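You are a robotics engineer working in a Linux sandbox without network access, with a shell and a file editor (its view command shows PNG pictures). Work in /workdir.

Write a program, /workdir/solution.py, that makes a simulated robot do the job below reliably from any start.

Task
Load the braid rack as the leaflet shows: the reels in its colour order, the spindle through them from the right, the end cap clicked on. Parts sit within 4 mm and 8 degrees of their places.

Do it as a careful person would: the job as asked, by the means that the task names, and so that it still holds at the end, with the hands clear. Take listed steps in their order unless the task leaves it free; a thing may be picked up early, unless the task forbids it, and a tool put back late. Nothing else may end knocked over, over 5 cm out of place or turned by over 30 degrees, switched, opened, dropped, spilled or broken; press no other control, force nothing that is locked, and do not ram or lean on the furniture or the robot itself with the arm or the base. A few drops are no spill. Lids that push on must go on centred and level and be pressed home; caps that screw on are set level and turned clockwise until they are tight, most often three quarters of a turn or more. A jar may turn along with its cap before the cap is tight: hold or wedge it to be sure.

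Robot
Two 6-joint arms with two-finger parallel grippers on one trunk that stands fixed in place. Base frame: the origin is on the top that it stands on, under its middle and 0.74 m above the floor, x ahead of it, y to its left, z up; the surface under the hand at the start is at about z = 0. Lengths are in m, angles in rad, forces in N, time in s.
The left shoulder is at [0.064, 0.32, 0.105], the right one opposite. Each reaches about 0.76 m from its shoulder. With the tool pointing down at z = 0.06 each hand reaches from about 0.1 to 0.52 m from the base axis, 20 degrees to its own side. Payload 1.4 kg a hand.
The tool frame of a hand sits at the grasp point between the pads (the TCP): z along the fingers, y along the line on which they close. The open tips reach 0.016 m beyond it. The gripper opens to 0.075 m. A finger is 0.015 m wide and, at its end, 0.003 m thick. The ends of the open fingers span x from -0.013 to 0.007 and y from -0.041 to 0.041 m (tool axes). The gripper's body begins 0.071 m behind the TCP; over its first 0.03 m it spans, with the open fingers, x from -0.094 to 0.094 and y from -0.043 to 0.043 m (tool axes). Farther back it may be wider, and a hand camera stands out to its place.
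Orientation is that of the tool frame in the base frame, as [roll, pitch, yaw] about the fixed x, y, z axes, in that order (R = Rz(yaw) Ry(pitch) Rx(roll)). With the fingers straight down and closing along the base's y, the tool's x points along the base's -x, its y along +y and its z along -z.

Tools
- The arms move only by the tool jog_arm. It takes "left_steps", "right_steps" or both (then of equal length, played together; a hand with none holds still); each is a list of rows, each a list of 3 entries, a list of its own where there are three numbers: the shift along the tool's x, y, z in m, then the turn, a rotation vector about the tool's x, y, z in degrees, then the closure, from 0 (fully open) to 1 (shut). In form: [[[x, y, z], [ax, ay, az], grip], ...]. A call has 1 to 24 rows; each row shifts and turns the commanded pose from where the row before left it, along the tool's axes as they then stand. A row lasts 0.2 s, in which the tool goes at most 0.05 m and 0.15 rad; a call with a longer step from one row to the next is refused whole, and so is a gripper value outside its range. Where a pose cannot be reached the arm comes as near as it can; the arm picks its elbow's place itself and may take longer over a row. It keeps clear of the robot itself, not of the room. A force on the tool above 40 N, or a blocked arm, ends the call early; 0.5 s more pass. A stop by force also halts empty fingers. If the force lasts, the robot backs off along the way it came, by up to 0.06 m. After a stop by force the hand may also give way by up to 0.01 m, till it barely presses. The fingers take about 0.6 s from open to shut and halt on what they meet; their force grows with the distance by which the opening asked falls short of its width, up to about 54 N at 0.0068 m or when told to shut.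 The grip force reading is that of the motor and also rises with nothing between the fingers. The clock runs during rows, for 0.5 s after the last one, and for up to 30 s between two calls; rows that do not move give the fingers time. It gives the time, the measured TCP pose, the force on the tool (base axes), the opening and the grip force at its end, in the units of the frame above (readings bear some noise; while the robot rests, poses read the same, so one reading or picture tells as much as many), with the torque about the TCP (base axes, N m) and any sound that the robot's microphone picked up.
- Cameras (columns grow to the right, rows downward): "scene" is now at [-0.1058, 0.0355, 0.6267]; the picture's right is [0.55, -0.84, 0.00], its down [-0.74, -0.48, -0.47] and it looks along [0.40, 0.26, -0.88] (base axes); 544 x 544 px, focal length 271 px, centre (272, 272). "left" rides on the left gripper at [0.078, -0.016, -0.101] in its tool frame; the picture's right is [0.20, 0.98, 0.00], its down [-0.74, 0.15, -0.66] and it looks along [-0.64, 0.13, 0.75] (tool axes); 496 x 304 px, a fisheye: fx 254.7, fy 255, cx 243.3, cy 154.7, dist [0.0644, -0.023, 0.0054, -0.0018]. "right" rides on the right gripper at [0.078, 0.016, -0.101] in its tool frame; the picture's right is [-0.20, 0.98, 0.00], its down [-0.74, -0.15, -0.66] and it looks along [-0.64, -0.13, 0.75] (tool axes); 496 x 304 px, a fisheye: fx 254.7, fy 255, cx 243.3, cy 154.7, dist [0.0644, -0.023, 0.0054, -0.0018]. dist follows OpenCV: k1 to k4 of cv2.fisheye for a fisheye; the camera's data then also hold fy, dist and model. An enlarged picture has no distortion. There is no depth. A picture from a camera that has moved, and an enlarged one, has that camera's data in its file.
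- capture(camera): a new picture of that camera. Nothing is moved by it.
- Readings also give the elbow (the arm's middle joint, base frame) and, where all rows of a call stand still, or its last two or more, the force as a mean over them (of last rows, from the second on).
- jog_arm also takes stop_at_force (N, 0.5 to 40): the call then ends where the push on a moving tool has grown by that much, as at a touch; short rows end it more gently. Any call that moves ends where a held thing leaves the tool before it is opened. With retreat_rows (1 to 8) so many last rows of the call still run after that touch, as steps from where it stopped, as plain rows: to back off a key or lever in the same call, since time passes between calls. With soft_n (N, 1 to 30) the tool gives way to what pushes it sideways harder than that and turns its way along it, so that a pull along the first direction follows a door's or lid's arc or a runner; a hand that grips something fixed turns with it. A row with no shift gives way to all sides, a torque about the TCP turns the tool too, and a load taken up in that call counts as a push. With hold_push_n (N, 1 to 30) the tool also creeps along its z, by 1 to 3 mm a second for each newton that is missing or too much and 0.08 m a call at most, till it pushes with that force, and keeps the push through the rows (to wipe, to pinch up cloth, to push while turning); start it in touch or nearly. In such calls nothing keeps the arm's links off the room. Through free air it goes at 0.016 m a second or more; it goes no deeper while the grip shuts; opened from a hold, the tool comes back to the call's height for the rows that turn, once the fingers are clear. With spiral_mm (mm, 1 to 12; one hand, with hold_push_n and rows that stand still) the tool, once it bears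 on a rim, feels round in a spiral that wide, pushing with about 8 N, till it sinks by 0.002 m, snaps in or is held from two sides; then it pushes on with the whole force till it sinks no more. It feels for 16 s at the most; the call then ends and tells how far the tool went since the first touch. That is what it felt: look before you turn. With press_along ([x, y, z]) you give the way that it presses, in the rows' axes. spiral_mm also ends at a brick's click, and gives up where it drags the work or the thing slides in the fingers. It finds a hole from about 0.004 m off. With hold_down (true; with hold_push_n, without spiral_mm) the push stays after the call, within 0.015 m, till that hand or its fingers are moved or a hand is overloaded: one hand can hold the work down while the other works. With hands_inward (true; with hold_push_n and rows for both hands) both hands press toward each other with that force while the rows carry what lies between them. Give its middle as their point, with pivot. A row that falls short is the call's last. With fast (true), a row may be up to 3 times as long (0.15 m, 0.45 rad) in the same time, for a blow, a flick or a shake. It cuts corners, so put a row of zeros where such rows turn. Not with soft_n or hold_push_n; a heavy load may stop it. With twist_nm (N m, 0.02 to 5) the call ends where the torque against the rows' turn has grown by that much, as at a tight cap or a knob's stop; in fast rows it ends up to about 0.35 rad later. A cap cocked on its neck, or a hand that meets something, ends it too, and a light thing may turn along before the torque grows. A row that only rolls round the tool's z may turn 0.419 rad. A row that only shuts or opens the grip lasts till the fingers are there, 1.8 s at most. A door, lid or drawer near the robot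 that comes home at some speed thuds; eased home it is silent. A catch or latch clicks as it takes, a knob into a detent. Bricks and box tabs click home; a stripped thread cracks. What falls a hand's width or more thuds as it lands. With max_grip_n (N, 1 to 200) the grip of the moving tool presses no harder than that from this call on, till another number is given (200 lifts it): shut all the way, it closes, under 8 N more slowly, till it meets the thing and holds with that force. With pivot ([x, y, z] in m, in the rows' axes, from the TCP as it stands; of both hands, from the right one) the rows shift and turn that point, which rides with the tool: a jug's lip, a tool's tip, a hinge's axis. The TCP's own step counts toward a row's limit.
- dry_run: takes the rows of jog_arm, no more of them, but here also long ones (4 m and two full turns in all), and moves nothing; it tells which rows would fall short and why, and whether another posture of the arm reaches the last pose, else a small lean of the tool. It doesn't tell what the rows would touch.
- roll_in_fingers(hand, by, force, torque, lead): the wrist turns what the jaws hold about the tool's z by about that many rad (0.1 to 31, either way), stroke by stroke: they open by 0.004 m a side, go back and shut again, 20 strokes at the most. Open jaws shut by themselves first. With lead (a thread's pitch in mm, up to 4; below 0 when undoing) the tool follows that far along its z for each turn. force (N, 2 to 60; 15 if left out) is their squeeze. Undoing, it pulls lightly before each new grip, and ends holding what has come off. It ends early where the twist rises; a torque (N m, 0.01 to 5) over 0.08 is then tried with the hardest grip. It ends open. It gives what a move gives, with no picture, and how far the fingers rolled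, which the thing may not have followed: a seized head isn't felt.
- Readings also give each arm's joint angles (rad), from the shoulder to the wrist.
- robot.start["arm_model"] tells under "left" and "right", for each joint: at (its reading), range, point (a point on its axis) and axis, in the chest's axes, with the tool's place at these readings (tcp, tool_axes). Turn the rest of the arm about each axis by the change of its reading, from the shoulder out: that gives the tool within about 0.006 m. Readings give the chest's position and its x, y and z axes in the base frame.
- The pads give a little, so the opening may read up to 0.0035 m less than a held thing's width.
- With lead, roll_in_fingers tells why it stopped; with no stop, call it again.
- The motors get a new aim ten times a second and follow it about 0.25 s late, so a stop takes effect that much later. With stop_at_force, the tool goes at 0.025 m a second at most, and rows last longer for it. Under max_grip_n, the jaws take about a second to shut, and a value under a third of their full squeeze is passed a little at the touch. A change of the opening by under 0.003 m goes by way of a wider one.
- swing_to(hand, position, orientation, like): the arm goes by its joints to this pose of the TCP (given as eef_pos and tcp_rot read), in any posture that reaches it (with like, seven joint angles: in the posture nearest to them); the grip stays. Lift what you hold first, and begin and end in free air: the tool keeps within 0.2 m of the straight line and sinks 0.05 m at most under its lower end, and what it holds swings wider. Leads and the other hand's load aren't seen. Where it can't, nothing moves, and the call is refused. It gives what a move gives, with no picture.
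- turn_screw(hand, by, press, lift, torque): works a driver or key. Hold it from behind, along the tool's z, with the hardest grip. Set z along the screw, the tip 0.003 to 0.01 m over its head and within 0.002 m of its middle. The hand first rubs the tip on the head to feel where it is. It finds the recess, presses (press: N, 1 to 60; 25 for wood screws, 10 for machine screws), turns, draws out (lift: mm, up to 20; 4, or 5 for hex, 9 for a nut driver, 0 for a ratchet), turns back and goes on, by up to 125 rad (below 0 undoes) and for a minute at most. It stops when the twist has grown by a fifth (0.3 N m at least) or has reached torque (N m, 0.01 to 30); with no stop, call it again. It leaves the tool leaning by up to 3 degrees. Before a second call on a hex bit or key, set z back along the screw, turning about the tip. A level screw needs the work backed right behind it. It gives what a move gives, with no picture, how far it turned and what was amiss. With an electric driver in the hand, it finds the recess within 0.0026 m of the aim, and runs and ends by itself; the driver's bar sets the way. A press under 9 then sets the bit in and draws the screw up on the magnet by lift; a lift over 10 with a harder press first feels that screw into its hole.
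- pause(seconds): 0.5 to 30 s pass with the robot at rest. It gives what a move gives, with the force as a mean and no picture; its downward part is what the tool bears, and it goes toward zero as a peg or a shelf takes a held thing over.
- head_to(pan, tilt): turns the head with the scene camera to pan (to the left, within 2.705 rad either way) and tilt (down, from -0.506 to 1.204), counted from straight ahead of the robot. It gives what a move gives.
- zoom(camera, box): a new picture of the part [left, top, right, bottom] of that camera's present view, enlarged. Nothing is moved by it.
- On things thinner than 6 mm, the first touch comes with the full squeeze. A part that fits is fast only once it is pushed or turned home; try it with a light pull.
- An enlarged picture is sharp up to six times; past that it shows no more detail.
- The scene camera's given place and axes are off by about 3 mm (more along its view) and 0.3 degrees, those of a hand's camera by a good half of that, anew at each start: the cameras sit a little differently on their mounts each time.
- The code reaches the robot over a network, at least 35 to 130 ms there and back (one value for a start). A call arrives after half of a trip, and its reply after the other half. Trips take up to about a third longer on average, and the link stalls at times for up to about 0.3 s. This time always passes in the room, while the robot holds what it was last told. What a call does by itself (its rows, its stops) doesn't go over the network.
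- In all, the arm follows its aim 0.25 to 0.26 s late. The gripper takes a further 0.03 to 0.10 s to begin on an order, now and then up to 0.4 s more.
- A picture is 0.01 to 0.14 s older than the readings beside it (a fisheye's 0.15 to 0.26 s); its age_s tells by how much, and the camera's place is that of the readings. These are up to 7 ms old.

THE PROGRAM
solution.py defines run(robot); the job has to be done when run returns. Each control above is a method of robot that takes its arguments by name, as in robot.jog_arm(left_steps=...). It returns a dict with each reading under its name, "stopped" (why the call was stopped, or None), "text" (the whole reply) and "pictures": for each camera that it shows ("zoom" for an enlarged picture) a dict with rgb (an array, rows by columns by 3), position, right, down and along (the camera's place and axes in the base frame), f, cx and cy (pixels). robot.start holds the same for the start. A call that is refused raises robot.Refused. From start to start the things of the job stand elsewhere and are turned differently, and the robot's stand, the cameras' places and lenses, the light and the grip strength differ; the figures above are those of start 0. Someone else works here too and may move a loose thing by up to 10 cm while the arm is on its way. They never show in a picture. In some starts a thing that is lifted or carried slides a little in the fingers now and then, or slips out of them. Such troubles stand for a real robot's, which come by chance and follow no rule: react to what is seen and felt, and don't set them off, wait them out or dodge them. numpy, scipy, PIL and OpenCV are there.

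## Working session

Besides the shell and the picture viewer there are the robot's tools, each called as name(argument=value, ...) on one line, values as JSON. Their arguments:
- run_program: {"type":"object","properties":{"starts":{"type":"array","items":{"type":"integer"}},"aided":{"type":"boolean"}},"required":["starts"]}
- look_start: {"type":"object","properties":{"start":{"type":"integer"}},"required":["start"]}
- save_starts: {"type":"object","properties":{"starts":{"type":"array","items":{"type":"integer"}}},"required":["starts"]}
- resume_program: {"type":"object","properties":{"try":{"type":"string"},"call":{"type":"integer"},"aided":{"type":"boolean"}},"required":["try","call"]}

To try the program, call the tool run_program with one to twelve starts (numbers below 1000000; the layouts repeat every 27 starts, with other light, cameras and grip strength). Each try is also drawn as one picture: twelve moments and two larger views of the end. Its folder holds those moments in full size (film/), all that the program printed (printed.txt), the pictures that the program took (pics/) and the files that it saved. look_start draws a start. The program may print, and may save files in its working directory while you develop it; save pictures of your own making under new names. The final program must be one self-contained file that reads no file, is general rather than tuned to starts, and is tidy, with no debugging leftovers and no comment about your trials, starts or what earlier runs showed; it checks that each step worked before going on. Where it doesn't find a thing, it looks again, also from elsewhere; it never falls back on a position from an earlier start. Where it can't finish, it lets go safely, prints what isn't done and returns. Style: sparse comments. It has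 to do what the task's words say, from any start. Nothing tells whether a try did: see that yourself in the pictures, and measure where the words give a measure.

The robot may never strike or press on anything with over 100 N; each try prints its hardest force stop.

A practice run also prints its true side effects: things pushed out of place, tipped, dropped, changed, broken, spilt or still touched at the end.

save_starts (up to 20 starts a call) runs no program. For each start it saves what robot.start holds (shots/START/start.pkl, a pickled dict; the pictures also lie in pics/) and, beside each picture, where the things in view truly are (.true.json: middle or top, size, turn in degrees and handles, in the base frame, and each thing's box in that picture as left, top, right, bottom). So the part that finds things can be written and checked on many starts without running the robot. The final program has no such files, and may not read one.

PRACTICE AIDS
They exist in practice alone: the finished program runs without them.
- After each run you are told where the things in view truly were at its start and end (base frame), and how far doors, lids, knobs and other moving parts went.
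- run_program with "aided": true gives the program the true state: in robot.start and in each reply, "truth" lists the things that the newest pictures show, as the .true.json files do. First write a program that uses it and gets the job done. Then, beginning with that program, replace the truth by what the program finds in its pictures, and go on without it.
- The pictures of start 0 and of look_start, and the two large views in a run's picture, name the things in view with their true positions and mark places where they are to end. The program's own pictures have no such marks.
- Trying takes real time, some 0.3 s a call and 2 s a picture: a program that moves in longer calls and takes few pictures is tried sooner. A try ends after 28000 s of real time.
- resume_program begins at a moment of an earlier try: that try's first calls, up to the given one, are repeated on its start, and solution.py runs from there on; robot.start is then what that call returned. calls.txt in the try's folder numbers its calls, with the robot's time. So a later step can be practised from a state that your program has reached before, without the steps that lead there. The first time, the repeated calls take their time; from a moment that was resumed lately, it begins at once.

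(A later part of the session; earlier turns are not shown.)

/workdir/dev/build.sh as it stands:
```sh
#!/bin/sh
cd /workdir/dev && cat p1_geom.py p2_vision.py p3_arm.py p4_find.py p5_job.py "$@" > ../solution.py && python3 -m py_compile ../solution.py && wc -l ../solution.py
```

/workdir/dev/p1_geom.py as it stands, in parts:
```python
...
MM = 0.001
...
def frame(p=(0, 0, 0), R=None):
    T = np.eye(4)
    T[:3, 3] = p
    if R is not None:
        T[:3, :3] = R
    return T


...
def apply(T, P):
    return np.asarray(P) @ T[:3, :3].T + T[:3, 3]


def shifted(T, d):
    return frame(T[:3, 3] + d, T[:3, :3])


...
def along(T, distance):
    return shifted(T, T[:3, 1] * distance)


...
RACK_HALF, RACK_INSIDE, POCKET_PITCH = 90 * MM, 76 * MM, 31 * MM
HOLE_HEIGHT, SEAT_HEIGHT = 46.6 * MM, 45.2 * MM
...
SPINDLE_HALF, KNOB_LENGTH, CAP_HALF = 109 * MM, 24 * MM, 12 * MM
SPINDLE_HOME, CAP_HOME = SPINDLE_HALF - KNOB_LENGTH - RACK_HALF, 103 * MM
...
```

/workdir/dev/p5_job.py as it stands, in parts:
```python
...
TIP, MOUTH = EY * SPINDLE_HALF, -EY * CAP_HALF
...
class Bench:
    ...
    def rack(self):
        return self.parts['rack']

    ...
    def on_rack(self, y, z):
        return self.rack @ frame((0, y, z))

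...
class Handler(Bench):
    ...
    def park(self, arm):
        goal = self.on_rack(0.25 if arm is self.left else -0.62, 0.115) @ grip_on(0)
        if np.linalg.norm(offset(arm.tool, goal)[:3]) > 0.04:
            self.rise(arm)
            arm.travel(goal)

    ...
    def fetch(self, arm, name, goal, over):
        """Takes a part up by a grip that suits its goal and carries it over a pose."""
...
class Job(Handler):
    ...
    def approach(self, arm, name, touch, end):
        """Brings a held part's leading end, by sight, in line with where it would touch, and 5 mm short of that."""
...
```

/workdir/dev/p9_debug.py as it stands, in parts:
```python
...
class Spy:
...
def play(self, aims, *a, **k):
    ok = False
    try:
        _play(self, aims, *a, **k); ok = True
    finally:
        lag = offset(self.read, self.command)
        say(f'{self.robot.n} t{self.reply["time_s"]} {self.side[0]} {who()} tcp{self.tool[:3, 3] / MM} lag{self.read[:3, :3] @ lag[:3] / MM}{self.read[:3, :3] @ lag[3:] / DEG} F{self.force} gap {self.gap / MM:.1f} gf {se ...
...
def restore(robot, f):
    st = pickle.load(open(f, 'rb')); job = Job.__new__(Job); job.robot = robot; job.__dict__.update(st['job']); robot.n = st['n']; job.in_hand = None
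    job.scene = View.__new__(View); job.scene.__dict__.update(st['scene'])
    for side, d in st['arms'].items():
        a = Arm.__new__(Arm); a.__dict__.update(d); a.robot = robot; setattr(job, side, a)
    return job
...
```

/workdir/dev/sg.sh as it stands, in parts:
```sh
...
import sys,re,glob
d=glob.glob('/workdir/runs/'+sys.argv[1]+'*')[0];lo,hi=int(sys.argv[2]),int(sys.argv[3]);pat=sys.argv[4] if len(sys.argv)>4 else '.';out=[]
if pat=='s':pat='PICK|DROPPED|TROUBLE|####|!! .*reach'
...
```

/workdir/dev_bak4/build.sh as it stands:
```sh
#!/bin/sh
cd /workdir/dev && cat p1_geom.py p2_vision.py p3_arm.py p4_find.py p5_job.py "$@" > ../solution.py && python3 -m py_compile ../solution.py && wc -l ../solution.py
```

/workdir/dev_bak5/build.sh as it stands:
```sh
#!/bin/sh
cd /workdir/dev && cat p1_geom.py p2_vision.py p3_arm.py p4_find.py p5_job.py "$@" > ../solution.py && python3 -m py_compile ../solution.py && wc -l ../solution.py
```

```bash
cd /workdir; cp solution.py sol_full_debug037.py; for s in 5 8 12 13 17 18 101 102 103 108 200 201; do echo "== $s"; dev/sg.sh 037_start$s/ 0 100000 'TROUBLE|####|snap' | sed 's/##### checkpoint //; s/ call [0-9]*//' | cut -c1-70 | tr '\n' ' '; echo; done 2>&1 | head -60
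```

```text
== 5
Traceback (most recent call last):
  File "<stdin>", line 4, in <module>
NotADirectoryError: [Errno 20] Not a directory: '/workdir/runs/037_start5/fit095_reel.jpg/log.txt'

== 8
Traceback (most recent call last):
  File "<stdin>", line 4, in <module>
NotADirectoryError: [Errno 20] Not a directory: '/workdir/runs/037_start8/fit124_reel.jpg/log.txt'

== 12
Traceback (most recent call last):
  File "<stdin>", line 4, in <module>
NotADirectoryError: [Errno 20] Not a directory: '/workdir/runs/037_start12/fit095_reel.jpg/log.txt'

== 13
Traceback (most recent call last):
  File "<stdin>", line 4, in <module>
NotADirectoryError: [Errno 20] Not a directory: '/workdir/runs/037_start13/fit208.pkl/log.txt'

== 17
Traceback (most recent call last):
  File "<stdin>", line 4, in <module>
NotADirectoryError: [Errno 20] Not a directory: '/workdir/runs/037_start17/fit208.pkl/log.txt'

== 18
Traceback (most recent call last):
  File "<stdin>", line 4, in <module>
NotADirectoryError: [Errno 20] Not a directory: '/workdir/runs/037_start18/fit095_reel.jpg/log.txt'

== 101
Traceback (most recent call last):
  File "<stdin>", line 4, in <module>
NotADirectoryError: [Errno 20] Not a directory: '/workdir/runs/037_start101/fit095_reel.jpg/log.txt'

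== 102
Traceback (most recent call last):
  File "<stdin>", line 4, in <module>
NotADirectoryError: [Errno 20] Not a directory: '/workdir/runs/037_start102/fit095_reel.jpg/log.txt'

== 103
Traceback (most recent call last):
  File "<stdin>", line 4, in <module>
NotADirectoryError: [Errno 20] Not a directory: '/workdir/runs/037_start103/fit095_reel.jpg/log.txt'

== 108
Traceback (most recent call last):
  File "<stdin>", line 4, in <module>
NotADirectoryError: [Errno 20] Not a directory: '/workdir/runs/037_start108/fit095_reel.jpg/log.txt'

== 200
Traceback (most recent call last):
  File "<stdin>", line 4, in <module>
NotADirectoryError: [Errno 20] Not a directory: '/workdir/runs/037_start200/fit208.pkl/log.txt'

== 201
Traceback (most recent call last):
  File "<stdin>", line 4, in <module>
NotADirectoryError: [Errno 20] Not a directory: '/workdir/runs/037_start201/fit114_rack.jpg/log.txt'
```

View /workdir/runs/037_start201/film.png

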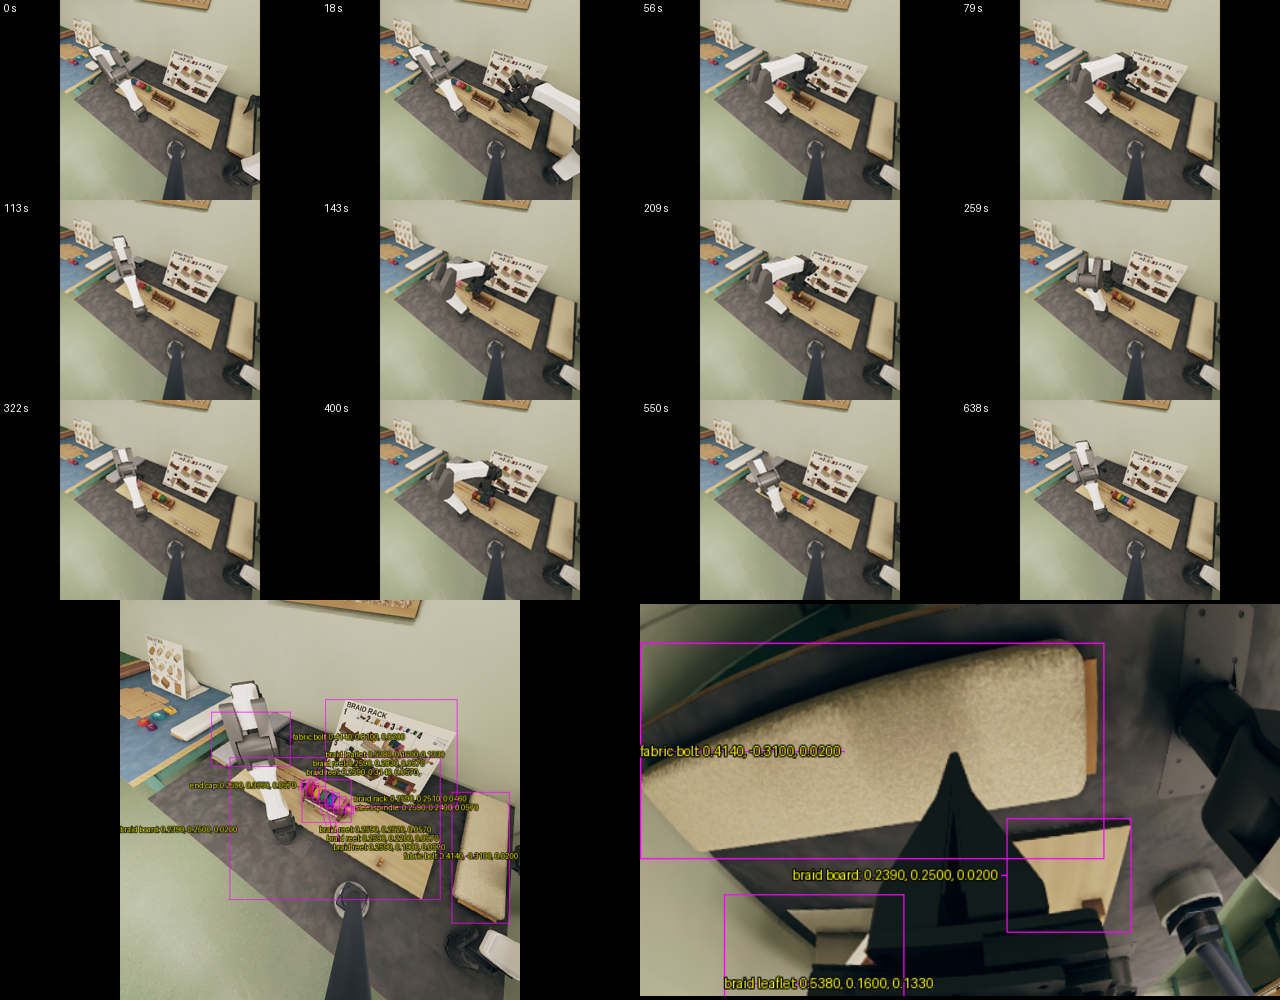

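```bash
cd /workdir; sed -i "s#d=glob.glob('/workdir/runs/'+sys.argv\[1\]+'\*')\[0\]#d='/workdir/runs/'+sys.argv[1]#" dev/sg.sh; for s in 5 8 12 13 17 18 101 102 103 108 200 201; do echo "== $s"; dev/sg.sh 037_start$s 0 100000 'TROUBLE|####|snap' | sed 's/##### checkpoint //; s/ call [0-9]*//' | cut -c1-50 | tr '\n' ' '; echo; done 2>&1 | head -60
```

```text
== 5
45:red 108:yellow 166:green 225:blue 241:TROUBLE stopped in row 11 (left hand): the hel 304:pink 365:spindle 458:cap 523:!! 363 None ['heard: snap'] 
== 8
46:red 102:yellow 165:green 241:blue 296:pink 356:spindle 491:cap 550:!! 378 None ['heard: snap'] 
== 12
43:red 102:yellow 168:green 225:blue 286:pink 349:spindle 445:cap 506:!! 354 None ['heard: snap'] 
== 13
45:red 101:yellow 158:green 213:blue 268:pink 304:TROUBLE it has shifted in the fingers check_ho 386:spindle 484:cap 584:!! 405 None ['heard: snap'] 
== 17
43:red 97:yellow 157:green 219:blue 280:pink 331:TROUBLE it has shifted in the fingers check_ho 419:spindle 544:cap 606:!! 413 None ['heard: snap'] 
== 18
43:red 99:yellow 153:green 212:blue 274:pink 315:TROUBLE it has shifted in the fingers check_ho 400:spindle 495:cap 559:!! 390 None ['heard: snap'] 
== 101
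45:red 60:TROUBLE stopped in row 6 (left hand): the held  126:yellow 189:green 244:blue 304:pink 361:spindle 458:cap 524:!! 367 None ['heard: snap'] 
== 102
45:red 100:yellow 164:green 225:blue 281:pink 340:spindle 434:cap 504:!! 357 None ['heard: snap'] 
== 103
43:red 99:yellow 154:green 209:blue 274:pink 293:TROUBLE it has shifted in the fingers check_ho 374:spindle 503:cap 568:!! 403 None ['heard: snap'] 
== 108
43:red 101:yellow 155:green 218:blue 280:pink 338:spindle 432:cap 493:!! 342 None ['heard: snap'] 
== 200
45:red 100:yellow 154:green 216:blue 273:pink 336:spindle 432:cap 648:!! 434 None ['heard: snap'] 
== 201
45:red 103:yellow 113:TROUBLE it is not where it was pick<pick<fetch 181:green 239:blue 305:pink 368:spindle 467:cap 565:!! 401 None ['heard: snap'] 
```

```bash
cd /workdir; dev/sg.sh 037_start13 268 306; echo; for s in 17 18 103; do dev/sg.sh 037_start$s 270 400 'PLAN|PICK|HOLD|TROUBLE'; echo; done
```

```text
268:##### checkpoint pink call 191
269:PLAN base 4.3 of 4582 in 0.5s grip [0 0 -3] z [0 5.2 -99.9] y [-100 0 0] [0.0, 0.0, 0.0]
270:PICK pink [287 531.9 42.4] ax[-0.3 0.5] tool z [0 6.1 -99.8] y [-100 0.5 0]
271:195 l travel<go_over<pick tcp[284.8 525.9 119.6] lag[1.6 2.1 -2.1] F[-0.4 -1.9 -0.5] gap 74.9
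272:fit107 reel call196 share 0.83 sup 120 d[-1.6 -0.7 0.2 0.6 -0 0.1] at [285.4 531.2 42.5] ax[-0.2 1.1]
273:fit108 reel call196 share 0.79 sup 114 d[0 -0.2 0.4 -0.1 -0 0] at [285.4 531 42.9] ax[-0.1 1]
274:197 l move<pick<fetch tcp[283.9 526.5 76.8] lag[1.5 1.4 -3] F[1.3 0.9 1.2] gap 74.9
275:198 l settle<settle<pick tcp[284.9 527.1 74.7] lag[1.6 1.8 -3.2] F[0.7 -0.5 0.8] gap 74.9
277:fit109 reel call199 share 0.71 sup 99 d[-0.9 0.2 -0.2 0.1 -0 0.4] at [284.5 531.2 42.7] ax[0.3 1.2]
278:200 l move<pick<fetch tcp[283.1 525.7 51.6] lag[1.4 2.4 -3.1] F[-0.1 -0.3 1.1] gap 74.9
279:201 l settle<settle<pick tcp[283.7 527.4 48.4] lag[1.8 2.5 -2.1] F[-0.5 -2.1 -0.5] gap 74.9
281:202 l set_grip<pick<fetch tcp[284.6 528.3 48.3] lag[0.9 1.6 -2] F[1 0.9 4.8] gap 53.0
282:203 l move<rise<go_over<fetch tcp[286.3 529.1 132.6] lag[-1.3 -0.1 0.8] F[0.1 -0.4 -1.8] gap 52.7
283:204 l travel<go_over<fetch<load_reel tcp[258.3 187 134.7] lag[-1.5 1.6 -1.4] F[0.7 -0.9 0.1] gap 52.7
284:fit110 reel call205 share 0.60 sup 78 d[0.4 -0.4 -0.2 -0.2 0 0.1] at [258.6 189.3 129] ax[-0.7 -0.2]
285:fit111 rack call205 share 0.72 sup 183 d[1.2 -0.3 -0.2 -0.1 -0.2 0.2] at [258.2 251.4 11] ax[0.2 0.2]
286:HOLD pink 0.4deg [-0.2 0.6 -0.1] cost 4.2 0.0
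287:206 l move<bring<load_reel tcp[254.8 188.3 117.8] lag[1.1 0.7 -0.8] F[0.7 -0.7 1.2] gap 52.7
288:207 l settle<settle<bring<load_reel tcp[256 188.1 117.5] lag[1.3 1.1 -1.1] F[0 -0.3 -0.4] gap 52.7
290:fit112 reel call208 share 0.61 sup 80 d[0 0 0 0 0 0.1] at [256.2 190.5 111.7] ax[0.1 0.1]
291:fit113 rack call208 share 0.67 sup 149 d[-0.7 -1 -0.2 -0.1 0.1 -0.3] at [256.4 250.7 11] ax[-0.3 0.2]
292:HOLD pink 0.4deg [-0.2 0.6 -0.1] cost 3.9 0.0
293:209 l slide<load_reel tcp[257.7 188.5 110.7] lag[0.3 1.4 -2.3] F[0.6 0.4 0.2] gap 52.7
294:210 l slide<load_reel tcp[257 188.6 102.7] lag[0.8 1.3 -2.3] F[1.2 0 0] gap 52.7
295:fit114 reel call211 share 0.61 sup 74 d[0 -0 0.1 0.1 -0 -0.1] at [257.3 191.1 97] ax[0 0.6]
296:fit115 rack call211 share 0.65 sup 131 d[-0.3 -1 -0.1 -0.1 0 -0.1] at [256.8 250.7 11.1] ax[-0.1 0.2]
297:HOLD pink 0.2deg [-0.3 0.6 -0.2] cost 4.5 0.0
298:212 l slide<load_reel tcp[257.4 189.1 93.7] lag[0.9 1.5 -1.4] F[0.6 -1.3 0.2] gap 52.7
299:213 l slide<load_reel tcp[258.4 190 86.4] lag[-0.2 0.3 -2.1] F[0 -0.6 0.6] gap 52.7
300:214 l slide<load_reel tcp[258.1 190.4 82.1] lag[-0.2 -0 -1.4] F[1 0.4 0.5] gap 52.7
301:fit116 reel call215 share 0.59 sup 61 d[0.1 -0.3 0.2 -0.1 -0 0] at [258.4 192.6 76.6] ax[0.5 0.5]
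302:fit117 reel call215 share 0.59 sup 62 d[0.1 -1 1.2 -0 -0 -0.3] at [258.4 191.8 77.6] ax[0.2 0.6]
303:fit118 rack call215 share 0.69 sup 124 d[0.7 -0.2 0.6 -0.1 -0.2 -0] at [257.8 251.5 11.8] ax[-0 0.2]
304:TROUBLE it has shifted in the fingers check_hold<check_hold<slide<load_reel
305:HOLD pink 0.2deg [-0.4 1.6 -1.4] cost 12.1 0.0
306:216 l let_go tcp[257.9 190.4 81] lag[-0.4 0.1 -1] F[0.5 0.6 -0.1] gap 52.7

274:HOLD blue 0.4deg [-0.1 -0.9 -1.1] cost 1.6 0.3
281:PLAN base 4.5 of 4582 in 0.1s grip [0 -1 -3] z [0 10.5 -99.5] y [-100 0 0] [0.0, 0.0, 0.0]
282:PICK pink [287.5 526.5 46.4] ax[-0 0.1] tool z [0 10.7 -99.4] y [-100 0 -0]
298:HOLD pink 0.3deg [-0.1 -0.7 -2] cost 7.3 0.0
304:HOLD pink 0.3deg [-0.2 -0.8 -2] cost 7.1 0.0
310:HOLD pink 0.7deg [-0.3 -0.2 -3] cost 8.8 0.0
316:HOLD pink 0.3deg [-0.2 0 -2.9] cost 7.8 0.0
325:HOLD pink 0.2deg [-0.2 0.1 -2.8] cost 7.9 0.0
331:TROUBLE it has shifted in the fingers check_hold<check_hold<slide<load_reel
332:HOLD pink 0.9deg [-0.5 1.1 -3.3] cost 11.2 0.1
337:PLAN base 0.5 of 48 in 0.6s grip [258.3 29.1 51.7] z [-0.5 0.3 100] y [49.7 86.8 0] [0.0, 0.0, 0.0]
357:PLAN base 4.5 of 4582 in 0.1s grip [0 -1 -3] z [0 10.5 -99.5] y [-100 0 0] [0.0, 0.0, 0.0]
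358:PICK pink [261.5 28.1 46.3] ax[-29.9 -0.4] tool z [4.9 8.5 -99.5] y [-86.7 49.9 -0]
374:HOLD pink 0.5deg [-0.1 0.6 -0.4] cost 5.9 0.0
380:HOLD pink 0.4deg [-0.2 0.6 -0.4] cost 6.1 0.0
385:HOLD pink 0.3deg [-0.2 0.8 -0.7] cost 7.8 0.0
391:HOLD pink 0.3deg [-0.2 1.1 -0.9] cost 9.9 0.0
400:HOLD pink 0.4deg [-0.2 1.2 -1] cost 10.7 0.0

275:PLAN base 5.4 of 4582 in 0.6s grip [0 -1 -3] z [0 5.2 -99.9] y [-100 0 0] [0.0, 0.0, 0.1]
276:PICK pink [289.8 525.8 40.8] ax[-0.1 -0.2] tool z [0 4.9 -99.9] y [-100 0.2 -0]
294:HOLD pink 0.2deg [-0.2 0.3 -0.2] cost 5.7 0.7
301:HOLD pink 0.2deg [-0.3 0.3 -0.2] cost 5.9 0.5
306:HOLD pink 0.1deg [-0.3 0.2 -0.2] cost 6.0 0.4
315:TROUBLE it has shifted in the fingers check_hold<check_hold<load_reel
316:HOLD pink 0.6deg [-0.3 1.1 -0.9] cost 10.5 0.7
321:PLAN base 0.5 of 48 in 0.4s grip [258.8 29.8 46.1] z [-0.4 0.5 100] y [50.2 86.5 -0.2] [0.0, 0.0, 0.0]
339:PLAN base 5.4 of 4582 in 0.5s grip [0 -1 -3] z [0 5.2 -99.9] y [-100 0 0] [0.0, 0.0, 0.0]
340:PICK pink [261.3 30.5 40.4] ax[-30.1 -0.3] tool z [2.3 4.1 -99.9] y [-86.5 50.2 -0]
357:HOLD pink 0.1deg [-0.3 -0.3 -0.8] cost 6.7 0.4
363:HOLD pink 0.0deg [-0.3 -0.3 -0.8] cost 6.9 0.4
368:HOLD pink 0.0deg [-0.3 -0.4 -0.8] cost 6.9 0.4
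374:HOLD pink 0.2deg [-0.2 -0.2 -1] cost 6.9 0.5
382:HOLD pink 0.3deg [-0.2 -0 -1.1] cost 7.1 0.5
388:HOLD pink 0.5deg [-0.3 0.2 -1.3] cost 6.6 0.8
394:HOLD pink 0.3deg [-0.5 0.2 -1.3] cost 6.9 0.4

275:PLAN base 4.8 of 4582 in 0.5s grip [0 -1 -3] z [0 0 -100] y [-100 0 0] [0.0, 0.0, 0.0]
276:PICK pink [282.3 530.5 48.4] ax[0.4 0.4] tool z [-0 0.6 -100] y [-100 -0.7 -0]
293:TROUBLE it has shifted in the fingers check_hold<check_hold<fetch<load_reel
294:HOLD pink 0.5deg [-0.2 1.3 -1.1] cost 11.7 0.4
298:PLAN base 0.5 of 48 in 0.5s grip [254.6 32.8 53.7] z [-0.5 0.3 100] y [49.4 86.9 -0] [0.0, 0.0, 0.0]
316:PLAN base 4.8 of 4582 in 0.5s grip [0 -1 -3] z [0 0 -100] y [-100 0 0] [0.0, 0.0, 0.0]
317:PICK pink [254.7 33.1 48.3] ax[-29.8 -0.4] tool z [-0.3 -0.6 -100] y [-86.8 49.7 -0]
334:HOLD pink 0.0deg [-0.2 0.2 -1.3] cost 5.8 0.0
340:HOLD pink 0.1deg [-0.3 0.3 -1.4] cost 5.3 0.0
345:HOLD pink 0.1deg [-0.2 0.2 -1.3] cost 5.6 0.0
357:HOLD pink 0.0deg [-0.2 0.3 -1.4] cost 5.2 0.0
362:HOLD pink 0.1deg [-0.3 0.5 -1.5] cost 6.4 0.0
368:HOLD pink 0.2deg [-0.2 0.5 -1.5] cost 6.4 0.0
376:PLAN base 0.0 of 688 in 0.1s grip [0 -99 -4] z [0 46.9 -88.3] y [-100 0 0] [0.0, 0.0, 0.0]
377:PICK spindle [153.3 25.6 40.7] ax[0.7 0.5] tool z [-0.6 47.7 -87.9] y [-100 -1.3 -0]
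394:HOLD spindle 0.6deg [-0.1 -0.3 -0.3] cost 0.0 0.0
```

```bash
cd /workdir; dev/sg.sh 037_start201 103 122; echo; dev/sg.sh 037_start200 470 650 '^[0-9]|HOLD'
```

```text
103:##### checkpoint yellow call 80
104:PLAN base 0.4 of 4582 in 0.1s grip [0 0 -6] z [0 40.7 -91.4] y [-100 0 0] [0.0, 0.0, 0.0]
105:PICK yellow [288.2 639.2 36.7] ax[0.4 0.6] tool z [-0.3 41.7 -90.9] y [-100 -0.8 0]
106:82 l travel<go_over<pick tcp[285.6 629.6 112.3] lag[2 2.8 0.4] F[-1.1 -1.3 -0.2] gap 74.6
107:fit056 reel call83 share 0.69 sup 96 d[3 3.4 1.3 1.1 -0 -0.3] at [291.2 642.6 38.1] ax[0.2 1.7]
108:fit057 reel call83 share 0.60 sup 85 d[-0 0.1 -0.2 -0.2 -0 -0.1] at [291.2 642.8 37.9] ax[0.1 1.6]
109:84 l move<pick<fetch tcp[290.5 635.1 64.8] lag[0.6 1.7 -0.9] F[-0.1 0.9 0.9] gap 74.6
110:85 l settle<settle<pick tcp[291.3 636.7 64.1] lag[0.3 1.4 -0.9] F[-1.1 -2 -1] gap 74.6
112:fit058 reel call86 share 0.54 sup 61 d[-0.8 -1.9 0.3 0.7 0 -0.2] at [290.4 640.9 38.2] ax[-0.1 2.3]
113:TROUBLE it is not where it was pick<pick<fetch<load_reel
114:87 l let_go tcp[291.4 636.9 64.2] lag[0.2 1.2 -1] F[-2.1 -1.6 -0.6] gap 74.6
115:88 l move<rise<release<let_go tcp[292.5 638.9 111.5] lag[-0.8 -1.3 1.1] F[0.3 -0.1 -0.6] gap 74.6
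116:fit059 reel call89 share 0.69 sup 97 d[-2.5 -2.3 0.8 -0.1 -0 0.3] at [288.7 640.4 38.6] ax[0.3 1.4]
117:fit060 reel call89 share 0.59 sup 84 d[0 0.1 -0.2 -0.3 -0 -0.1] at [288.7 640.5 38.4] ax[0.3 1.2]
118:PLAN base 2.6 of 4582 in 2.6s grip [0 0 0] z [0 30.9 -95.1] y [-100 0 0] [0.0, 0.0, 0.0]
119:PICK yellow [288.7 640.5 38.4] ax[0.3 1.2] tool z [-0.2 32.8 -94.5] y [-100 -0.5 0]
120:96 l travel<go_over<pick tcp[288.8 637.7 114.3] lag[0.1 -2.5 -2.1] F[-0.9 -2.8 -1.5] gap 74.6
121:fit061 reel call97 share 0.74 sup 105 d[0.7 0.2 -0.8 -0.3 -0 0] at [289.4 640.7 37.6] ax[0.3 0.8]
122:fit062 reel call97 share 0.67 sup 95 d[0 0.1 -0.2 -0.2 -0 -0.1] at [289.5 640.8 37.4] ax[0.2 0.6]

470:323 l settle<settle<bring<approach tcp[259.5 381.9 77.1] lag[1 -0.1 -1.3] F[0.1 0 0.4] gap 22.7
474:HOLD cap 0.5deg [0.4 -1.2 1.8] cost 0.6 0.0
475:325 l slide<approach<fit_cap tcp[259 373.5 75.5] lag[1.8 -1.3 0.5] F[1.8 0.3 -0.3] gap 22.7
476:326 l slide<approach<fit_cap tcp[258.9 368.5 75.8] lag[2 -1.1 0.5] F[1.1 1.5 0.4] gap 22.7
479:HOLD cap 0.6deg [0.5 -1.4 2.1] cost 0.8 0.0
482:HOLD cap 0.7deg [0.5 -1.4 2.3] cost 0.9 0.0
485:330 l nudge<approach<fit_cap tcp[259.4 369.4 77.2] lag[2.1 -1.2 0.6] F[0.2 0.1 -0.5] gap 22.7
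488:HOLD cap 0.8deg [0.6 -1.6 2.5] cost 1.1 0.0
491:333 l nudge<approach<fit_cap tcp[259.6 368.7 77.7] lag[2.1 -0.8 0.5] F[-0.2 0.6 0] gap 22.7
494:HOLD cap 0.9deg [0.6 -1.6 2.6] cost 1.1 0.0
497:336 l slide<fit_cap tcp[259.8 365.3 78.3] lag[1.8 -2.2 -0.1] F[0 1.3 0.6] gap 22.7
498:337 l slide<fit_cap tcp[261.6 361.9 78.2] lag[0.5 -4.7 0.1] F[0.6 3.9 0.4] gap 22.7
499:338 l slide<fit_cap tcp[262.3 360.9 76.5] lag[-0.4 -8.7 1.6] F[-0.3 6 2.8] gap 22.7
500:339 l slide<fit_cap tcp[262.7 363.7 75.9] lag[-0.5 -4.8 1.8] F[-0.8 -0.9 -0.7] gap 22.7
501:340 l slide<fit_cap tcp[262.7 364.7 77.4] lag[-0.1 -0.9 0.5] F[-0.2 -1.6 -0.2] gap 22.7
502:341 l slide<fit_cap tcp[262.8 370 77.4] lag[0 -1.3 0.5] F[-0.5 -1.6 -1.1] gap 22.7
503:342 l slide<fit_cap tcp[262.9 372.8 77.4] lag[-0.1 -1.2 0.5] F[-1.4 -1.6 -1] gap 22.7
504:343 r slide<fit_cap tcp[258.3 121.5 63.8] lag[-0.1 1.7 0] F[-1.6 -2.6 -1] gap 0.1
505:344 l move<bring<approach<fit_cap tcp[260.4 380.8 77.5] lag[-0.4 -0.7 0.2] F[-1.4 -0.5 -0.8] gap 22.7
506:345 l settle<settle<bring<approach tcp[259.9 381.4 78] lag[-0.6 -1.5 -0.1] F[-0.7 -2 -0.9] gap 22.7
510:HOLD cap 0.8deg [0.6 -1.5 2.6] cost 1.0 0.0
511:347 l slide<approach<fit_cap tcp[257.4 371.9 78] lag[0.5 -2.2 -0.1] F[0.6 1.2 0] gap 22.7
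512:348 l slide<approach<fit_cap tcp[257.2 367.3 77.5] lag[1.4 -1 0.3] F[0.3 1.8 -0.3] gap 22.7
515:HOLD cap 0.8deg [0.6 -1.6 2.6] cost 1.1 0.0
518:HOLD cap 0.8deg [0.6 -1.5 2.6] cost 1.1 0.0
521:352 l nudge<approach<fit_cap tcp[257.9 366.2 78.1] lag[2.7 0.3 -0.1] F[-0.6 1 -0.8] gap 22.7
522:353 l nudge<approach<fit_cap tcp[260.4 366.9 77.8] lag[2.1 -0.3 -0.2] F[-1.2 -1.2 0.3] gap 22.7
525:HOLD cap 0.8deg [0.6 -1.6 2.6] cost 1.1 0.0
528:356 l slide<fit_cap tcp[262.6 364.7 76.5] lag[-0.4 -3.3 0.8] F[0.8 3.5 1.1] gap 22.7
529:357 l slide<fit_cap tcp[263.7 363 75.6] lag[-1.2 -7.3 1.9] F[-0.8 4 1.9] gap 22.7
530:358 l slide<fit_cap tcp[264.2 362.1 74.2] lag[-1.8 -11.4 3.1] F[-0.7 5.4 2.4] gap 22.7
531:359 l slide<fit_cap tcp[263.6 364.8 75.1] lag[-0.7 -4.7 1.8] F[-1.6 1.7 -1.7] gap 22.7
532:360 l slide<fit_cap tcp[263.6 366.6 76.9] lag[-0.2 -1.5 0.2] F[-0.5 -1.2 -1.2] gap 22.7
533:361 l slide<fit_cap tcp[263.4 370.3 76.9] lag[0.1 -0.3 0.2] F[-1 -0.8 0] gap 22.7
534:362 l slide<fit_cap tcp[263.3 374 77.2] lag[0.3 -1.1 -0.1] F[-1 -1.2 -0.3] gap 22.7
535:363 l move<bring<approach<fit_cap tcp[260.7 379.6 79.3] lag[-0.7 0.5 0.6] F[-0.8 0.3 -1.3] gap 22.7
539:HOLD cap 0.7deg [0.6 -1.6 2.6] cost 1.1 0.0
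540:365 l slide<approach<fit_cap tcp[257.9 370.8 79.4] lag[0.4 -0.7 -0] F[0.3 1.5 0.4] gap 22.7
541:366 l slide<approach<fit_cap tcp[257.9 368.2 79.7] lag[0.6 -0.8 -0.1] F[0.7 1.5 0] gap 22.7
544:HOLD cap 0.8deg [0.6 -1.6 2.6] cost 1.1 0.0
547:HOLD cap 0.8deg [0.5 -1.6 2.6] cost 1.1 0.0
550:370 l nudge<approach<fit_cap tcp[258.9 368 80.1] lag[1.3 -0 -0.4] F[1 0 -0.1] gap 22.7
551:371 l nudge<approach<fit_cap tcp[259.2 367.7 80] lag[1.8 0.3 -0.6] F[-1.2 -0.1 -0.3] gap 22.7
554:HOLD cap 0.8deg [0.6 -1.6 2.6] cost 1.1 0.0
557:374 l slide<fit_cap tcp[261.2 364.1 79] lag[-0.2 -1.7 0.6] F[0.9 1.9 1.1] gap 22.7
558:375 l slide<fit_cap tcp[261.6 362.8 78.4] lag[-0.5 -5.7 1.1] F[0.9 3.8 1.4] gap 22.7
559:376 l slide<fit_cap tcp[261.9 361.9 77.5] lag[-1.1 -9.8 1.8] F[0.4 6.6 2.4] gap 22.7
560:377 l slide<fit_cap tcp[262.3 365 77.7] lag[-1 -5.1 1.2] F[-1.7 0.2 -1] gap 22.7
561:378 l slide<fit_cap tcp[262.5 366 78.6] lag[-0.8 -1.2 0.4] F[-1.6 -1.1 -0.6] gap 22.7
562:379 l slide<fit_cap tcp[261.9 370.7 78.9] lag[-0.1 -1 0.2] F[-0.7 -0.5 -1.9] gap 22.7
563:380 l move<bring<approach<fit_cap tcp[258.3 380.7 76.4] lag[1.5 -0.4 -0.7] F[-1.3 -1.1 -0.8] gap 22.7
564:381 l settle<settle<bring<approach tcp[259.1 380.6 75.9] lag[1.5 -0.9 -0.4] F[-0.5 -1.3 -0.3] gap 22.7
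568:HOLD cap 0.8deg [0.6 -1.5 2.5] cost 1.1 0.0
569:383 l slide<approach<fit_cap tcp[257.3 371 75.5] lag[2 -1.5 -0.1] F[1 1.4 0.5] gap 22.7
570:384 l slide<approach<fit_cap tcp[258 367.7 74.8] lag[2 -0.8 0.6] F[0.5 0.8 0] gap 22.7
573:HOLD cap 0.8deg [0.6 -1.5 2.6] cost 1.1 0.0
576:HOLD cap 0.8deg [0.6 -1.6 2.6] cost 1.1 0.0
579:388 l nudge<approach<fit_cap tcp[258.7 367.7 75.1] lag[2.9 -0 1.1] F[-0.4 0.5 -0.2] gap 22.7
580:389 l nudge<approach<fit_cap tcp[260.3 367.8 76] lag[2.2 -0.1 0.6] F[-0.2 1.4 0.1] gap 22.7
583:HOLD cap 0.9deg [0.6 -1.6 2.7] cost 1.1 0.0
... 100
```

```bash
cd /workdir; dev/sg.sh 037_start200 584 660 '^[0-9]' | cut -c1-110; for s in 5 8 12 13 17 18 101 102 103 108 201; do echo == $s; grep -B14 -m1 ' both ' runs/037_start$s/log.txt | grep -E '^[0-9]+ t' | tail -6 | sed -E 's/ t[0-9.]+ l / /; s/<[a-z_<]*//; s/\]\[[^]]*\] F/] F/; s/ gap.*//; s/  +/ /g' | head -4; done
```

```text
586:392 l slide<fit_cap tcp[261.9 364.7 75.6] lag[0.7 -2.3 0.9] F[0.3 2.5 0.4] gap 22.7
587:393 l slide<fit_cap tcp[263 363.1 74.7] lag[-0.1 -6.3 1.9] F[0.4 4.6 0.7] gap 22.7
588:394 l slide<fit_cap tcp[263 361.9 73.9] lag[-0.3 -10.1 2.5] F[-0.3 6.7 2.4] gap 22.7
589:395 l slide<fit_cap tcp[261.5 363.1 74.2] lag[1.8 -3.2 1.9] F[-1.6 -1.2 -1.7] gap 22.7
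590:396 l slide<fit_cap tcp[262.5 365.9 75.3] lag[1.1 -1.1 0.9] F[-1.4 -0.7 -0.5] gap 22.7
591:397 l slide<fit_cap tcp[263.2 370.4 75.2] lag[0.5 -0.7 1] F[-1.4 -1.2 0.7] gap 22.7
592:398 l slide<fit_cap tcp[263.6 373.3 75.7] lag[0.2 -0.9 0.5] F[-0.9 -1.5 -0.4] gap 22.7
593:399 l move<bring<approach<fit_cap tcp[263.9 379.7 78.3] lag[-2 0.3 -0.4] F[-1.1 -0.7 -0.2] gap 22.7
594:400 l settle<settle<bring<approach tcp[263 380.8 78.3] lag[-2.5 -0.2 -0.8] F[0.3 0.1 -0.1] gap 22.7
599:402 l slide<approach<fit_cap tcp[260.5 370.2 77.7] lag[-1.7 0.3 -0.5] F[0.9 0.8 -0.8] gap 22.7
605:405 l nudge<approach<fit_cap tcp[261.2 370.9 77.7] lag[-1.1 0.6 -0.5] F[-0.5 0.1 -0.6] gap 22.7
611:408 l slide<fit_cap tcp[261.2 366.7 77.4] lag[-1.4 -0.3 -0.4] F[1.5 0.7 0.5] gap 22.7
612:409 l slide<fit_cap tcp[260.9 363.6 77.1] lag[-1.4 -3.3 0.1] F[0.9 2.3 0.4] gap 22.7
613:410 l slide<fit_cap tcp[261.3 362.8 75.9] lag[-2 -7.5 1.1] F[0.3 5.1 2.2] gap 22.7
614:411 l slide<fit_cap tcp[260.3 359 74.9] lag[-1.2 -8.6 2.1] F[0.3 2.2 -0.8] gap 22.7
615:412 l slide<fit_cap tcp[259.9 361.8 74.6] lag[-0.3 -4.9 1.9] F[-0.1 0.2 -2.8] gap 22.7
616:413 l slide<fit_cap tcp[260.3 364.6 74.8] lag[-0.2 -2.8 1.8] F[-0.9 -1.4 -1.9] gap 22.7
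617:414 l slide<fit_cap tcp[260.5 368.3 76.3] lag[-0.2 -1.6 0.5] F[-1.4 -1.2 -0.8] gap 22.7
618:415 l slide<fit_cap tcp[260.6 372.3 76.3] lag[-0.2 -1 0.5] F[-0.3 -1 -1.6] gap 22.7
619:416 l move<bring<approach<fit_cap tcp[258 381.3 77.2] lag[-0.2 -1 0.5] F[-0.5 -1.2 -1.9] gap 22.7
620:417 l settle<settle<bring<approach tcp[257.8 381.3 77.2] lag[-0.2 -1.8 1] F[-1.1 -0.8 -1.1] gap 22.7
625:419 l slide<approach<fit_cap tcp[256.3 371.7 77.7] lag[0.4 -2.5 0.9] F[0.5 1.2 -0.1] gap 22.7
626:420 l slide<approach<fit_cap tcp[255.9 368.4 78] lag[1.1 -2.5 0.5] F[1.9 1.1 0.2] gap 22.7
635:424 l nudge<approach<fit_cap tcp[256.6 367.7 77.1] lag[2.2 -1.1 -0.3] F[-0.2 -1 1.3] gap 22.7
636:425 l nudge<approach<fit_cap tcp[258 367.3 75.4] lag[2 -0.7 0.2] F[-0.3 -0.8 0.7] gap 22.7
642:428 l slide<fit_cap tcp[258.9 363.5 74.7] lag[0.8 -2.7 1.2] F[1.1 1.8 -0.1] gap 22.7
643:429 l slide<fit_cap tcp[258.7 358.4 74.4] lag[0.7 -2.3 1.3] F[0.7 1.2 0.5] gap 22.7
644:430 l slide<fit_cap tcp[258.7 354.3 74.5] lag[0.3 -2.9 1] F[1.5 0.9 0.1] gap 22.7
645:431 both l [253.7 359.5 68.8] [-179 -8.9 -92.5] F[-0.2 3.2 -1.1] r [266.8 114.1 55.6] [177.5 34.8 -89.9] F
646:432 both l [254.5 358.5 69.2] [-178.9 -9 -92.7] F[0.6 7.9 -1.8] r [266.3 115.1 56.5] [177.4 34.8 -90] F[-0
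647:433 both l [254.4 358 69] [-178.9 -9 -92.4] F[0.7 10.2 -0.9] r [265.6 115.8 57.5] [177.4 34.9 -89.9] F[0.8
649:434 both l [253.8 357.1 68.8] [-179.1 -9.3 -92.4] F[0.8 11 -1.8] r [265.7 116.6 57.9] [177.4 35.1 -89.9] F
650:435 both l [254.4 359.5 68.6] [-179 -8.8 -92.4] F[-0.4 -1.8 -2.9] r [266.9 113.2 54.9] [177.7 34.5 -89.8] 
651:436 r fit_cap tcp[257.1 104.9 60.5] lag[0.5 2.6 2.7] F[0.7 1.9 -0.8] gap 0.1
652:437 l set_grip<release<confirm<fit_cap tcp[259.5 352.8 75] lag[0.1 -1.7 0.7] F[1.5 0.5 0.2] gap 44.6
653:438 l move<rise<release<confirm tcp[261.2 353.9 122.1] lag[-1.1 -0.9 0.7] F[-0.2 -0.1 -0.6] gap 44.6
656:440 r move<rise<park<finish tcp[258.9 107.4 120.7] lag[-1.4 -1.9 2.4] F[0.2 0 -0.8] gap 0.1
657:441 r travel<park<finish tcp[260.1 -371.7 137.1] lag[-2.1 -1.6 0.6] F[0.9 -1 1.7] gap 0.1
658:442 l let_go<finish tcp[261.6 354 123.2] lag[-1.1 -0.6 0.2] F[0.8 0.6 -1] gap 44.6
659:443 l travel<park<finish tcp[261.8 494.9 140.6] lag[-2.2 -0.2 -0.4] F[-0.2 -0.6 1.1] gap 44.6
== 5
353 nudge tcp[263.7 367.2 71.7] lag[-0.5 1.1 0.1] F[0. 0.4 0.1]
354 nudge tcp[263.6 368. 70.4] lag[-0.6 0.2 0.4] F[ 0.1 -0.1 0.4]
357 slide tcp[262.2 363.7 69.1] lag[ 0.2 -0.7 1.4] F[ 1.4 1.9 -0.1]
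358 slide tcp[261.4 358.6 69.3] lag[ 0.7 -0.9 1.4] F[-0.1 1.2 0.1]
== 8
367 slide tcp[261. 377.4 73.4] lag[ 1.4 -0.4 -0.5] F[0.7 1.2 0. ]
368 slide tcp[261. 374. 73.9] lag[ 1.4 0.4 -1. ] F[0.7 1.4 0.8]
372 slide tcp[260.9 369.7 73.8] lag[ 1.4 -0. -0.9] F[ 1.4 1.8 -0.3]
373 slide tcp[261. 364.8 73.4] lag[ 1.4 -0.4 -0.5] F[ 1. 0.4 -0.7]
== 12
343 slide tcp[258.4 370.3 70.6] lag[ 3.5 -1. 0.1] F[0.6 0.6 0.6]
344 slide tcp[259. 367. 70.7] lag[ 2.9 -1.3 -0. ] F[0.7 1.1 0.1]
348 slide tcp[259.6 362.7 70.9] lag[ 2.4 -2.3 -0.4] F[0.4 1.3 0.2]
349 slide tcp[259.2 357.5 70. ] lag[ 2.8 -2.1 0.5] F[ 0.3 1.3 -0.7]
== 13
396 nudge tcp[257.1 372.8 71.8] lag[-0.4 0.3 -0.6] F[-1.8 -0.4 -1.2]
399 slide tcp[256.9 368.6 71.8] lag[-0.4 -0.3 -0.7] F[ 1.2 2. -0.4]
400 slide tcp[257.3 364.3 70.6] lag[-0.8 -2.4 0.9] F[ 1.4 1.8 -0.5]
401 slide tcp[257.2 359.3 70.6] lag[-0.9 -2.5 0.8] F[ 0.6 1.8 -1.4]
== 17
403 slide tcp[259.4 372.3 75.1] lag[ 1.7 -1.5 -1.1] F[0.2 0.9 0.4]
404 slide tcp[259.4 369. 75.5] lag[ 1.7 -1.3 -1.5] F[1.3 1.1 0.7]
408 slide tcp[260. 365.1 75.5] lag[ 1.2 -2.1 -1.5] F[0.1 2.7 0.3]
409 slide tcp[260.5 360.1 74.7] lag[ 0.7 -2.1 -0.8] F[ 0.8 0.8 -0.3]
== 18
381 nudge tcp[261.6 369.7 66.9] lag[ 1.1 -0.4 2.1] F[1.2 0.8 0.5]
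384 slide tcp[261.9 365. 67.4] lag[ 0.9 -0.9 1.6] F[0.6 0.9 0.8]
385 slide tcp[263.5 362.1 67.4] lag[-0.5 -3.4 1.8] F[ 0.8 4. -0.1]
386 slide tcp[262.9 355.7 67.3] lag[ 0.1 -2.1 2. ] F[0.1 0.1 0.4]
== 101
358 nudge tcp[253.9 373.5 69. ] lag[ 0.5 -1.1 0.7] F[1.3 0.5 0.3]
361 slide tcp[253.5 369.4 69.4] lag[ 1. -2. 0.3] F[1.6 0.7 0.3]
362 slide tcp[252.3 364.8 68.5] lag[ 2.1 -2.4 1.1] F[1.3 0.8 0.2]
363 slide tcp[252.5 359.8 68.9] lag[ 1.8 -2.4 0.7] F[ 1.2 1.9 -0.3]
== 102
347 nudge tcp[261. 365.8 66.6] lag[ 1.9 -1.2 0.9] F[ 1.1 0.6 -0.1]
350 slide tcp[260.6 361.5 66.9] lag[ 2.5 -1.7 0.4] F[ 0.9 0.9 -0.1]
351 slide tcp[261.3 356.2 66.4] lag[ 1.1 -1.5 1. ] F[ 1.7 1. -0.1]
352 slide tcp[261.3 352.2 67.2] lag[ 1. -2.5 0.2] F[ 1.7 2. -1.3]
== 103
394 nudge tcp[254.7 372.9 75.7] lag[ 2.6 -0.4 1.8] F[1.5 0.6 0. ]
397 slide tcp[255.6 369.6 76.3] lag[ 1.5 -1.5 1.3] F[ 1.2 1.9 -0.4]
398 slide tcp[254.6 364.8 76.1] lag[ 2.4 -1.7 1.4] F[0.2 0.9 0. ]
399 slide tcp[254.9 359.3 76.3] lag[ 2. -1.1 1.2] F[0.3 2.3 0.7]
== 108
331 slide tcp[263.3 375.2 71.2] lag[ 2. -1.5 -1.1] F[ 1. 0.7 -0.2]
332 slide tcp[263.8 371.9 70.5] lag[ 1.6 -0.9 -0.4] F[1. 1.2 0.7]
336 slide tcp[264. 367.4 70.6] lag[ 1.5 -1.6 -0.8] F[1.7 1.5 0.7]
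337 slide tcp[264.1 361.7 69.8] lag[ 1.6 -1.1 0.2] F[1.7 2.1 0.1]
== 201
390 nudge tcp[259.4 367.4 62.6] lag[ 2.4 -0.3 1.7] F[-1.6 -0.6 -0.6]
393 slide tcp[261. 364. 63.2] lag[ 0.9 -1.9 1.5] F[ 1.3 2. -0.7]
394 slide tcp[261.2 360. 63.4] lag[ 1. -3.3 1.5] F[-1. 0.4 -2. ]
395 slide tcp[262.4 356.5 63.2] lag[ 0.4 -4.7 1.7] F[ 0.7 1.9 -1.2]
```

```bash
cd /workdir; cat dev/x13.py dev/x14.py; grep -h checkpoint runs/037_start{200,201,13,103}/log.txt | grep -E 'cap|spindle'; sed -n '1,3p;300,304p' runs/037_start200/calls.txt | cut -c1-150
```

```text
def run(robot):
    robot = Spy(robot)
    import pickle
    st = pickle.load(open('/workdir/runs/022_start100/ck_red.pkl', 'rb'))
    s0 = pickle.load(open('/workdir/shots/100/start.pkl', 'rb'))
    now = robot.start; robot.start = s0
    job = Job(robot); arm = job.right
    np.set_printoptions(precision=3)
    def truth(tag):
        r = robot.capture(camera='scene')
        say('TRUTH', tag, r.get('time_s'), [(t['centre'], t.get('yaw'), t.get('tilt')) for t in r['truth'] if t['name'] == 'braid rack'])
    job.parts['rack'] = st['job']['parts']['rack']
    say([(t['centre'], t.get('yaw'), t.get('tilt')) for t in now.get('truth', []) if t['name'] == 'braid rack'])
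    time.sleep(1.5)
    arm.travel(job.rack @ frame((0.05, -0.1, 0.14)) @ grip_on(22)); truth("short"); arm.travel(job.on_rack(-0.06, 0.13) @ grip_on(22)); truth("over")
    robot.pause(seconds=3); truth('later')
def run(robot):
    robot = Spy(robot); job = Job(robot); arm = job.left
    for p, yaw, tilt in (((.203, .35, .024), -90, 15), ((.203, .35, .024), 90, 15), ((.203, .35, .024), -90, -10), ((.154, .45, .033), 0, -10), ((.259, .313, .057), 0, 27), ((.259, .03, .04), 0, 10), ((.399, -.25, .04), 0, 10)):
        goal = frame(p) @ frame(R=rot(EZ * yaw * DEG)) @ grip_on(tilt)
        print(arm.gets_to(raised(goal, 0.09), goal))
    print(robot.pause(seconds=0.5)['time_s'])
##### checkpoint spindle call 230
##### checkpoint cap call 291
##### checkpoint spindle call 267
##### checkpoint cap call 331
##### checkpoint spindle call 274
##### checkpoint cap call 338
##### checkpoint spindle call 273
##### checkpoint cap call 355
1 0.1 s capture
2 1.8 s zoom
3 5.3 s zoom
300 522.2 s jog_arm
301 522.3 s zoom
302 525.1 s jog_arm
303 526.1 s jog_arm
304 527.3 s jog_arm
```

```bash
cd /workdir; cat > dev/x16.py <<'P'
def run(robot):
    robot = Spy(robot); job = restore(robot, CK); name = CK.split('ck_')[1][:-4]; rng = np.random.default_rng(0)
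    way = job.rack[:3, 1]
    if name == 'cap':
        arm, end, way = job.left, MOUTH, -way; job.park(job.right)
        home = job.on_rack(CAP_HOME, HOLE_HEIGHT); touch = along(home, 0.027); job.fetch(arm, name, home, along(touch, 0.016))
    else:
        arm, end = job.right, TIP; job.park(job.left)
        touch = job.on_rack(-RACK_HALF - SPINDLE_HALF - 0.014, HOLE_HEIGHT); job.fetch(arm, name, job.on_rack(SPINDLE_HOME - 5 * MM, HOLE_HEIGHT), along(touch, -0.02))
    res = {0: [], 1: []}
    for k in range(12):
        mode = k % 2
        T = touch @ frame(rng.normal(size=3) * (2, 0, 2) * MM)
        job.approach(arm, name, T, end)
        miss = lambda: (apply(arm.part, end) - apply(T, end))[[0, 2]] / MM
        row = [miss()]
        if mode: arm.play([arm.read])
        row.append(miss())
        for _ in range(2):
            arm.play([shifted(arm.command, way * 5 * MM)], 0.006); row.append(miss())
        res[mode].append(np.ravel(row))
    for m in res: print(m); print(np.array(res[m])); print(np.sqrt((np.array(res[m]) ** 2).mean(0)))
P
(cat dev/x16.py; echo "CK='/workdir/runs/037_start200/ck_cap.pkl'") > dev/x17.py; dev/build.sh p9_debug.py x17.py
```

```text
1566 ../solution.py
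```

resume_program(try="037_start200", call=291)

```text
start 200: the program ran to its end; ended at 729 s after 181 calls; force stops 0; side effects: rk cap is still touched; picture: runs/038_start200/film.png
truly, at the start (base frame, m): braid reel middle [0.289, 0.475, 0.041], turned 145.0 degrees; braid reel middle [0.289, 0.64, 0.041], turned 145.0 degrees; braid reel middle [0.289, 0.42, 0.041], turned 145.0 degrees; braid reel middle [0.289, 0.585, 0.041], turned 145.0 degrees; braid reel middle [0.289, 0.53, 0.041], turned 145.0 degrees; steel spindle middle [0.154, 0.025, 0.037], turned -83.0 degrees; end cap middle [0.154, 0.45, 0.033], turned 90.0 degrees; fabric bolt middle [0.414, -0.31, 0.02], turned -89.0 degrees; fabric bolt middle [0.414, 0.81, 0.02], turned -91.0 degrees; braid board middle [0.239, 0.25, 0.02], turned -90.0 degrees; braid rack middle [0.259, 0.25, 0.046], turned -90.0 degrees
truly, at the end (base frame, m): braid reel middle [0.259, 0.313, 0.057], turned -180.0 degrees; braid reel middle [0.259, 0.282, 0.057], turned 0.0 degrees; braid reel middle [0.259, 0.251, 0.057], turned -180.0 degrees; braid reel middle [0.259, 0.22, 0.057], turned 0.0 degrees; braid reel middle [0.259, 0.187, 0.057], turned 0.0 degrees; steel spindle middle [0.259, 0.239, 0.057], turned 0.0 degrees; end cap middle [0.258, 0.372, 0.06], turned 16.0 degrees; braid rack middle [0.259, 0.25, 0.046], turned -90.0 degrees; braid board middle [0.239, 0.25, 0.02], turned -90.0 degrees; fabric bolt middle [0.414, -0.31, 0.02], turned -89.0 degrees; braid leaflet middle [0.486, 0.366, 0.133], turned -86.0 degrees
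0
[[ 0.6  0.3  0.6  0.3  0.  -0.3  0.  -0.1]
 [-0.2  0.2 -0.2  0.2 -0.8  0.7 -1.4  0.2]
 [-0.7 -0.4 -0.7 -0.4 -1.6 -1.1 -1.3 -0.7]
 [ 0.8 -0.2  0.8 -0.2  0.8 -0.4  0.7 -0.8]
 [-0.1 -0.3 -0.1 -0.3 -0.9 -1.1 -0.8 -1.2]
 [ 0.4  0.2  0.4  0.2 -0.3 -0.  -0.9 -0.1]]
[0.5 0.3 0.5 0.3 0.9 0.7 1.  0.7]
1
[[ 0.8 -0.1  0.8 -0.3 -0.  -0.8 -0.1  0.2]
 [-0.4  0.3 -0.4  0.5 -1.4  0.1 -1.3  0.1]
 [-0.5 -0.6 -1.1 -0.7 -1.7 -0.6 -2.  -0.7]
 [-0.3  0.5 -0.4  0.7 -1.5  0.5 -1.8  0.1]
 [ 0.5  0.1  0.7  0.3  0.6  0.2 -1.1 -0.4]
 [ 0.   0.3  0.2  0.2 -1.1 -0.1 -1.8 -0.2]]
[0.5 0.4 0.7 0.5 1.2 0.5 1.5 0.4]
```

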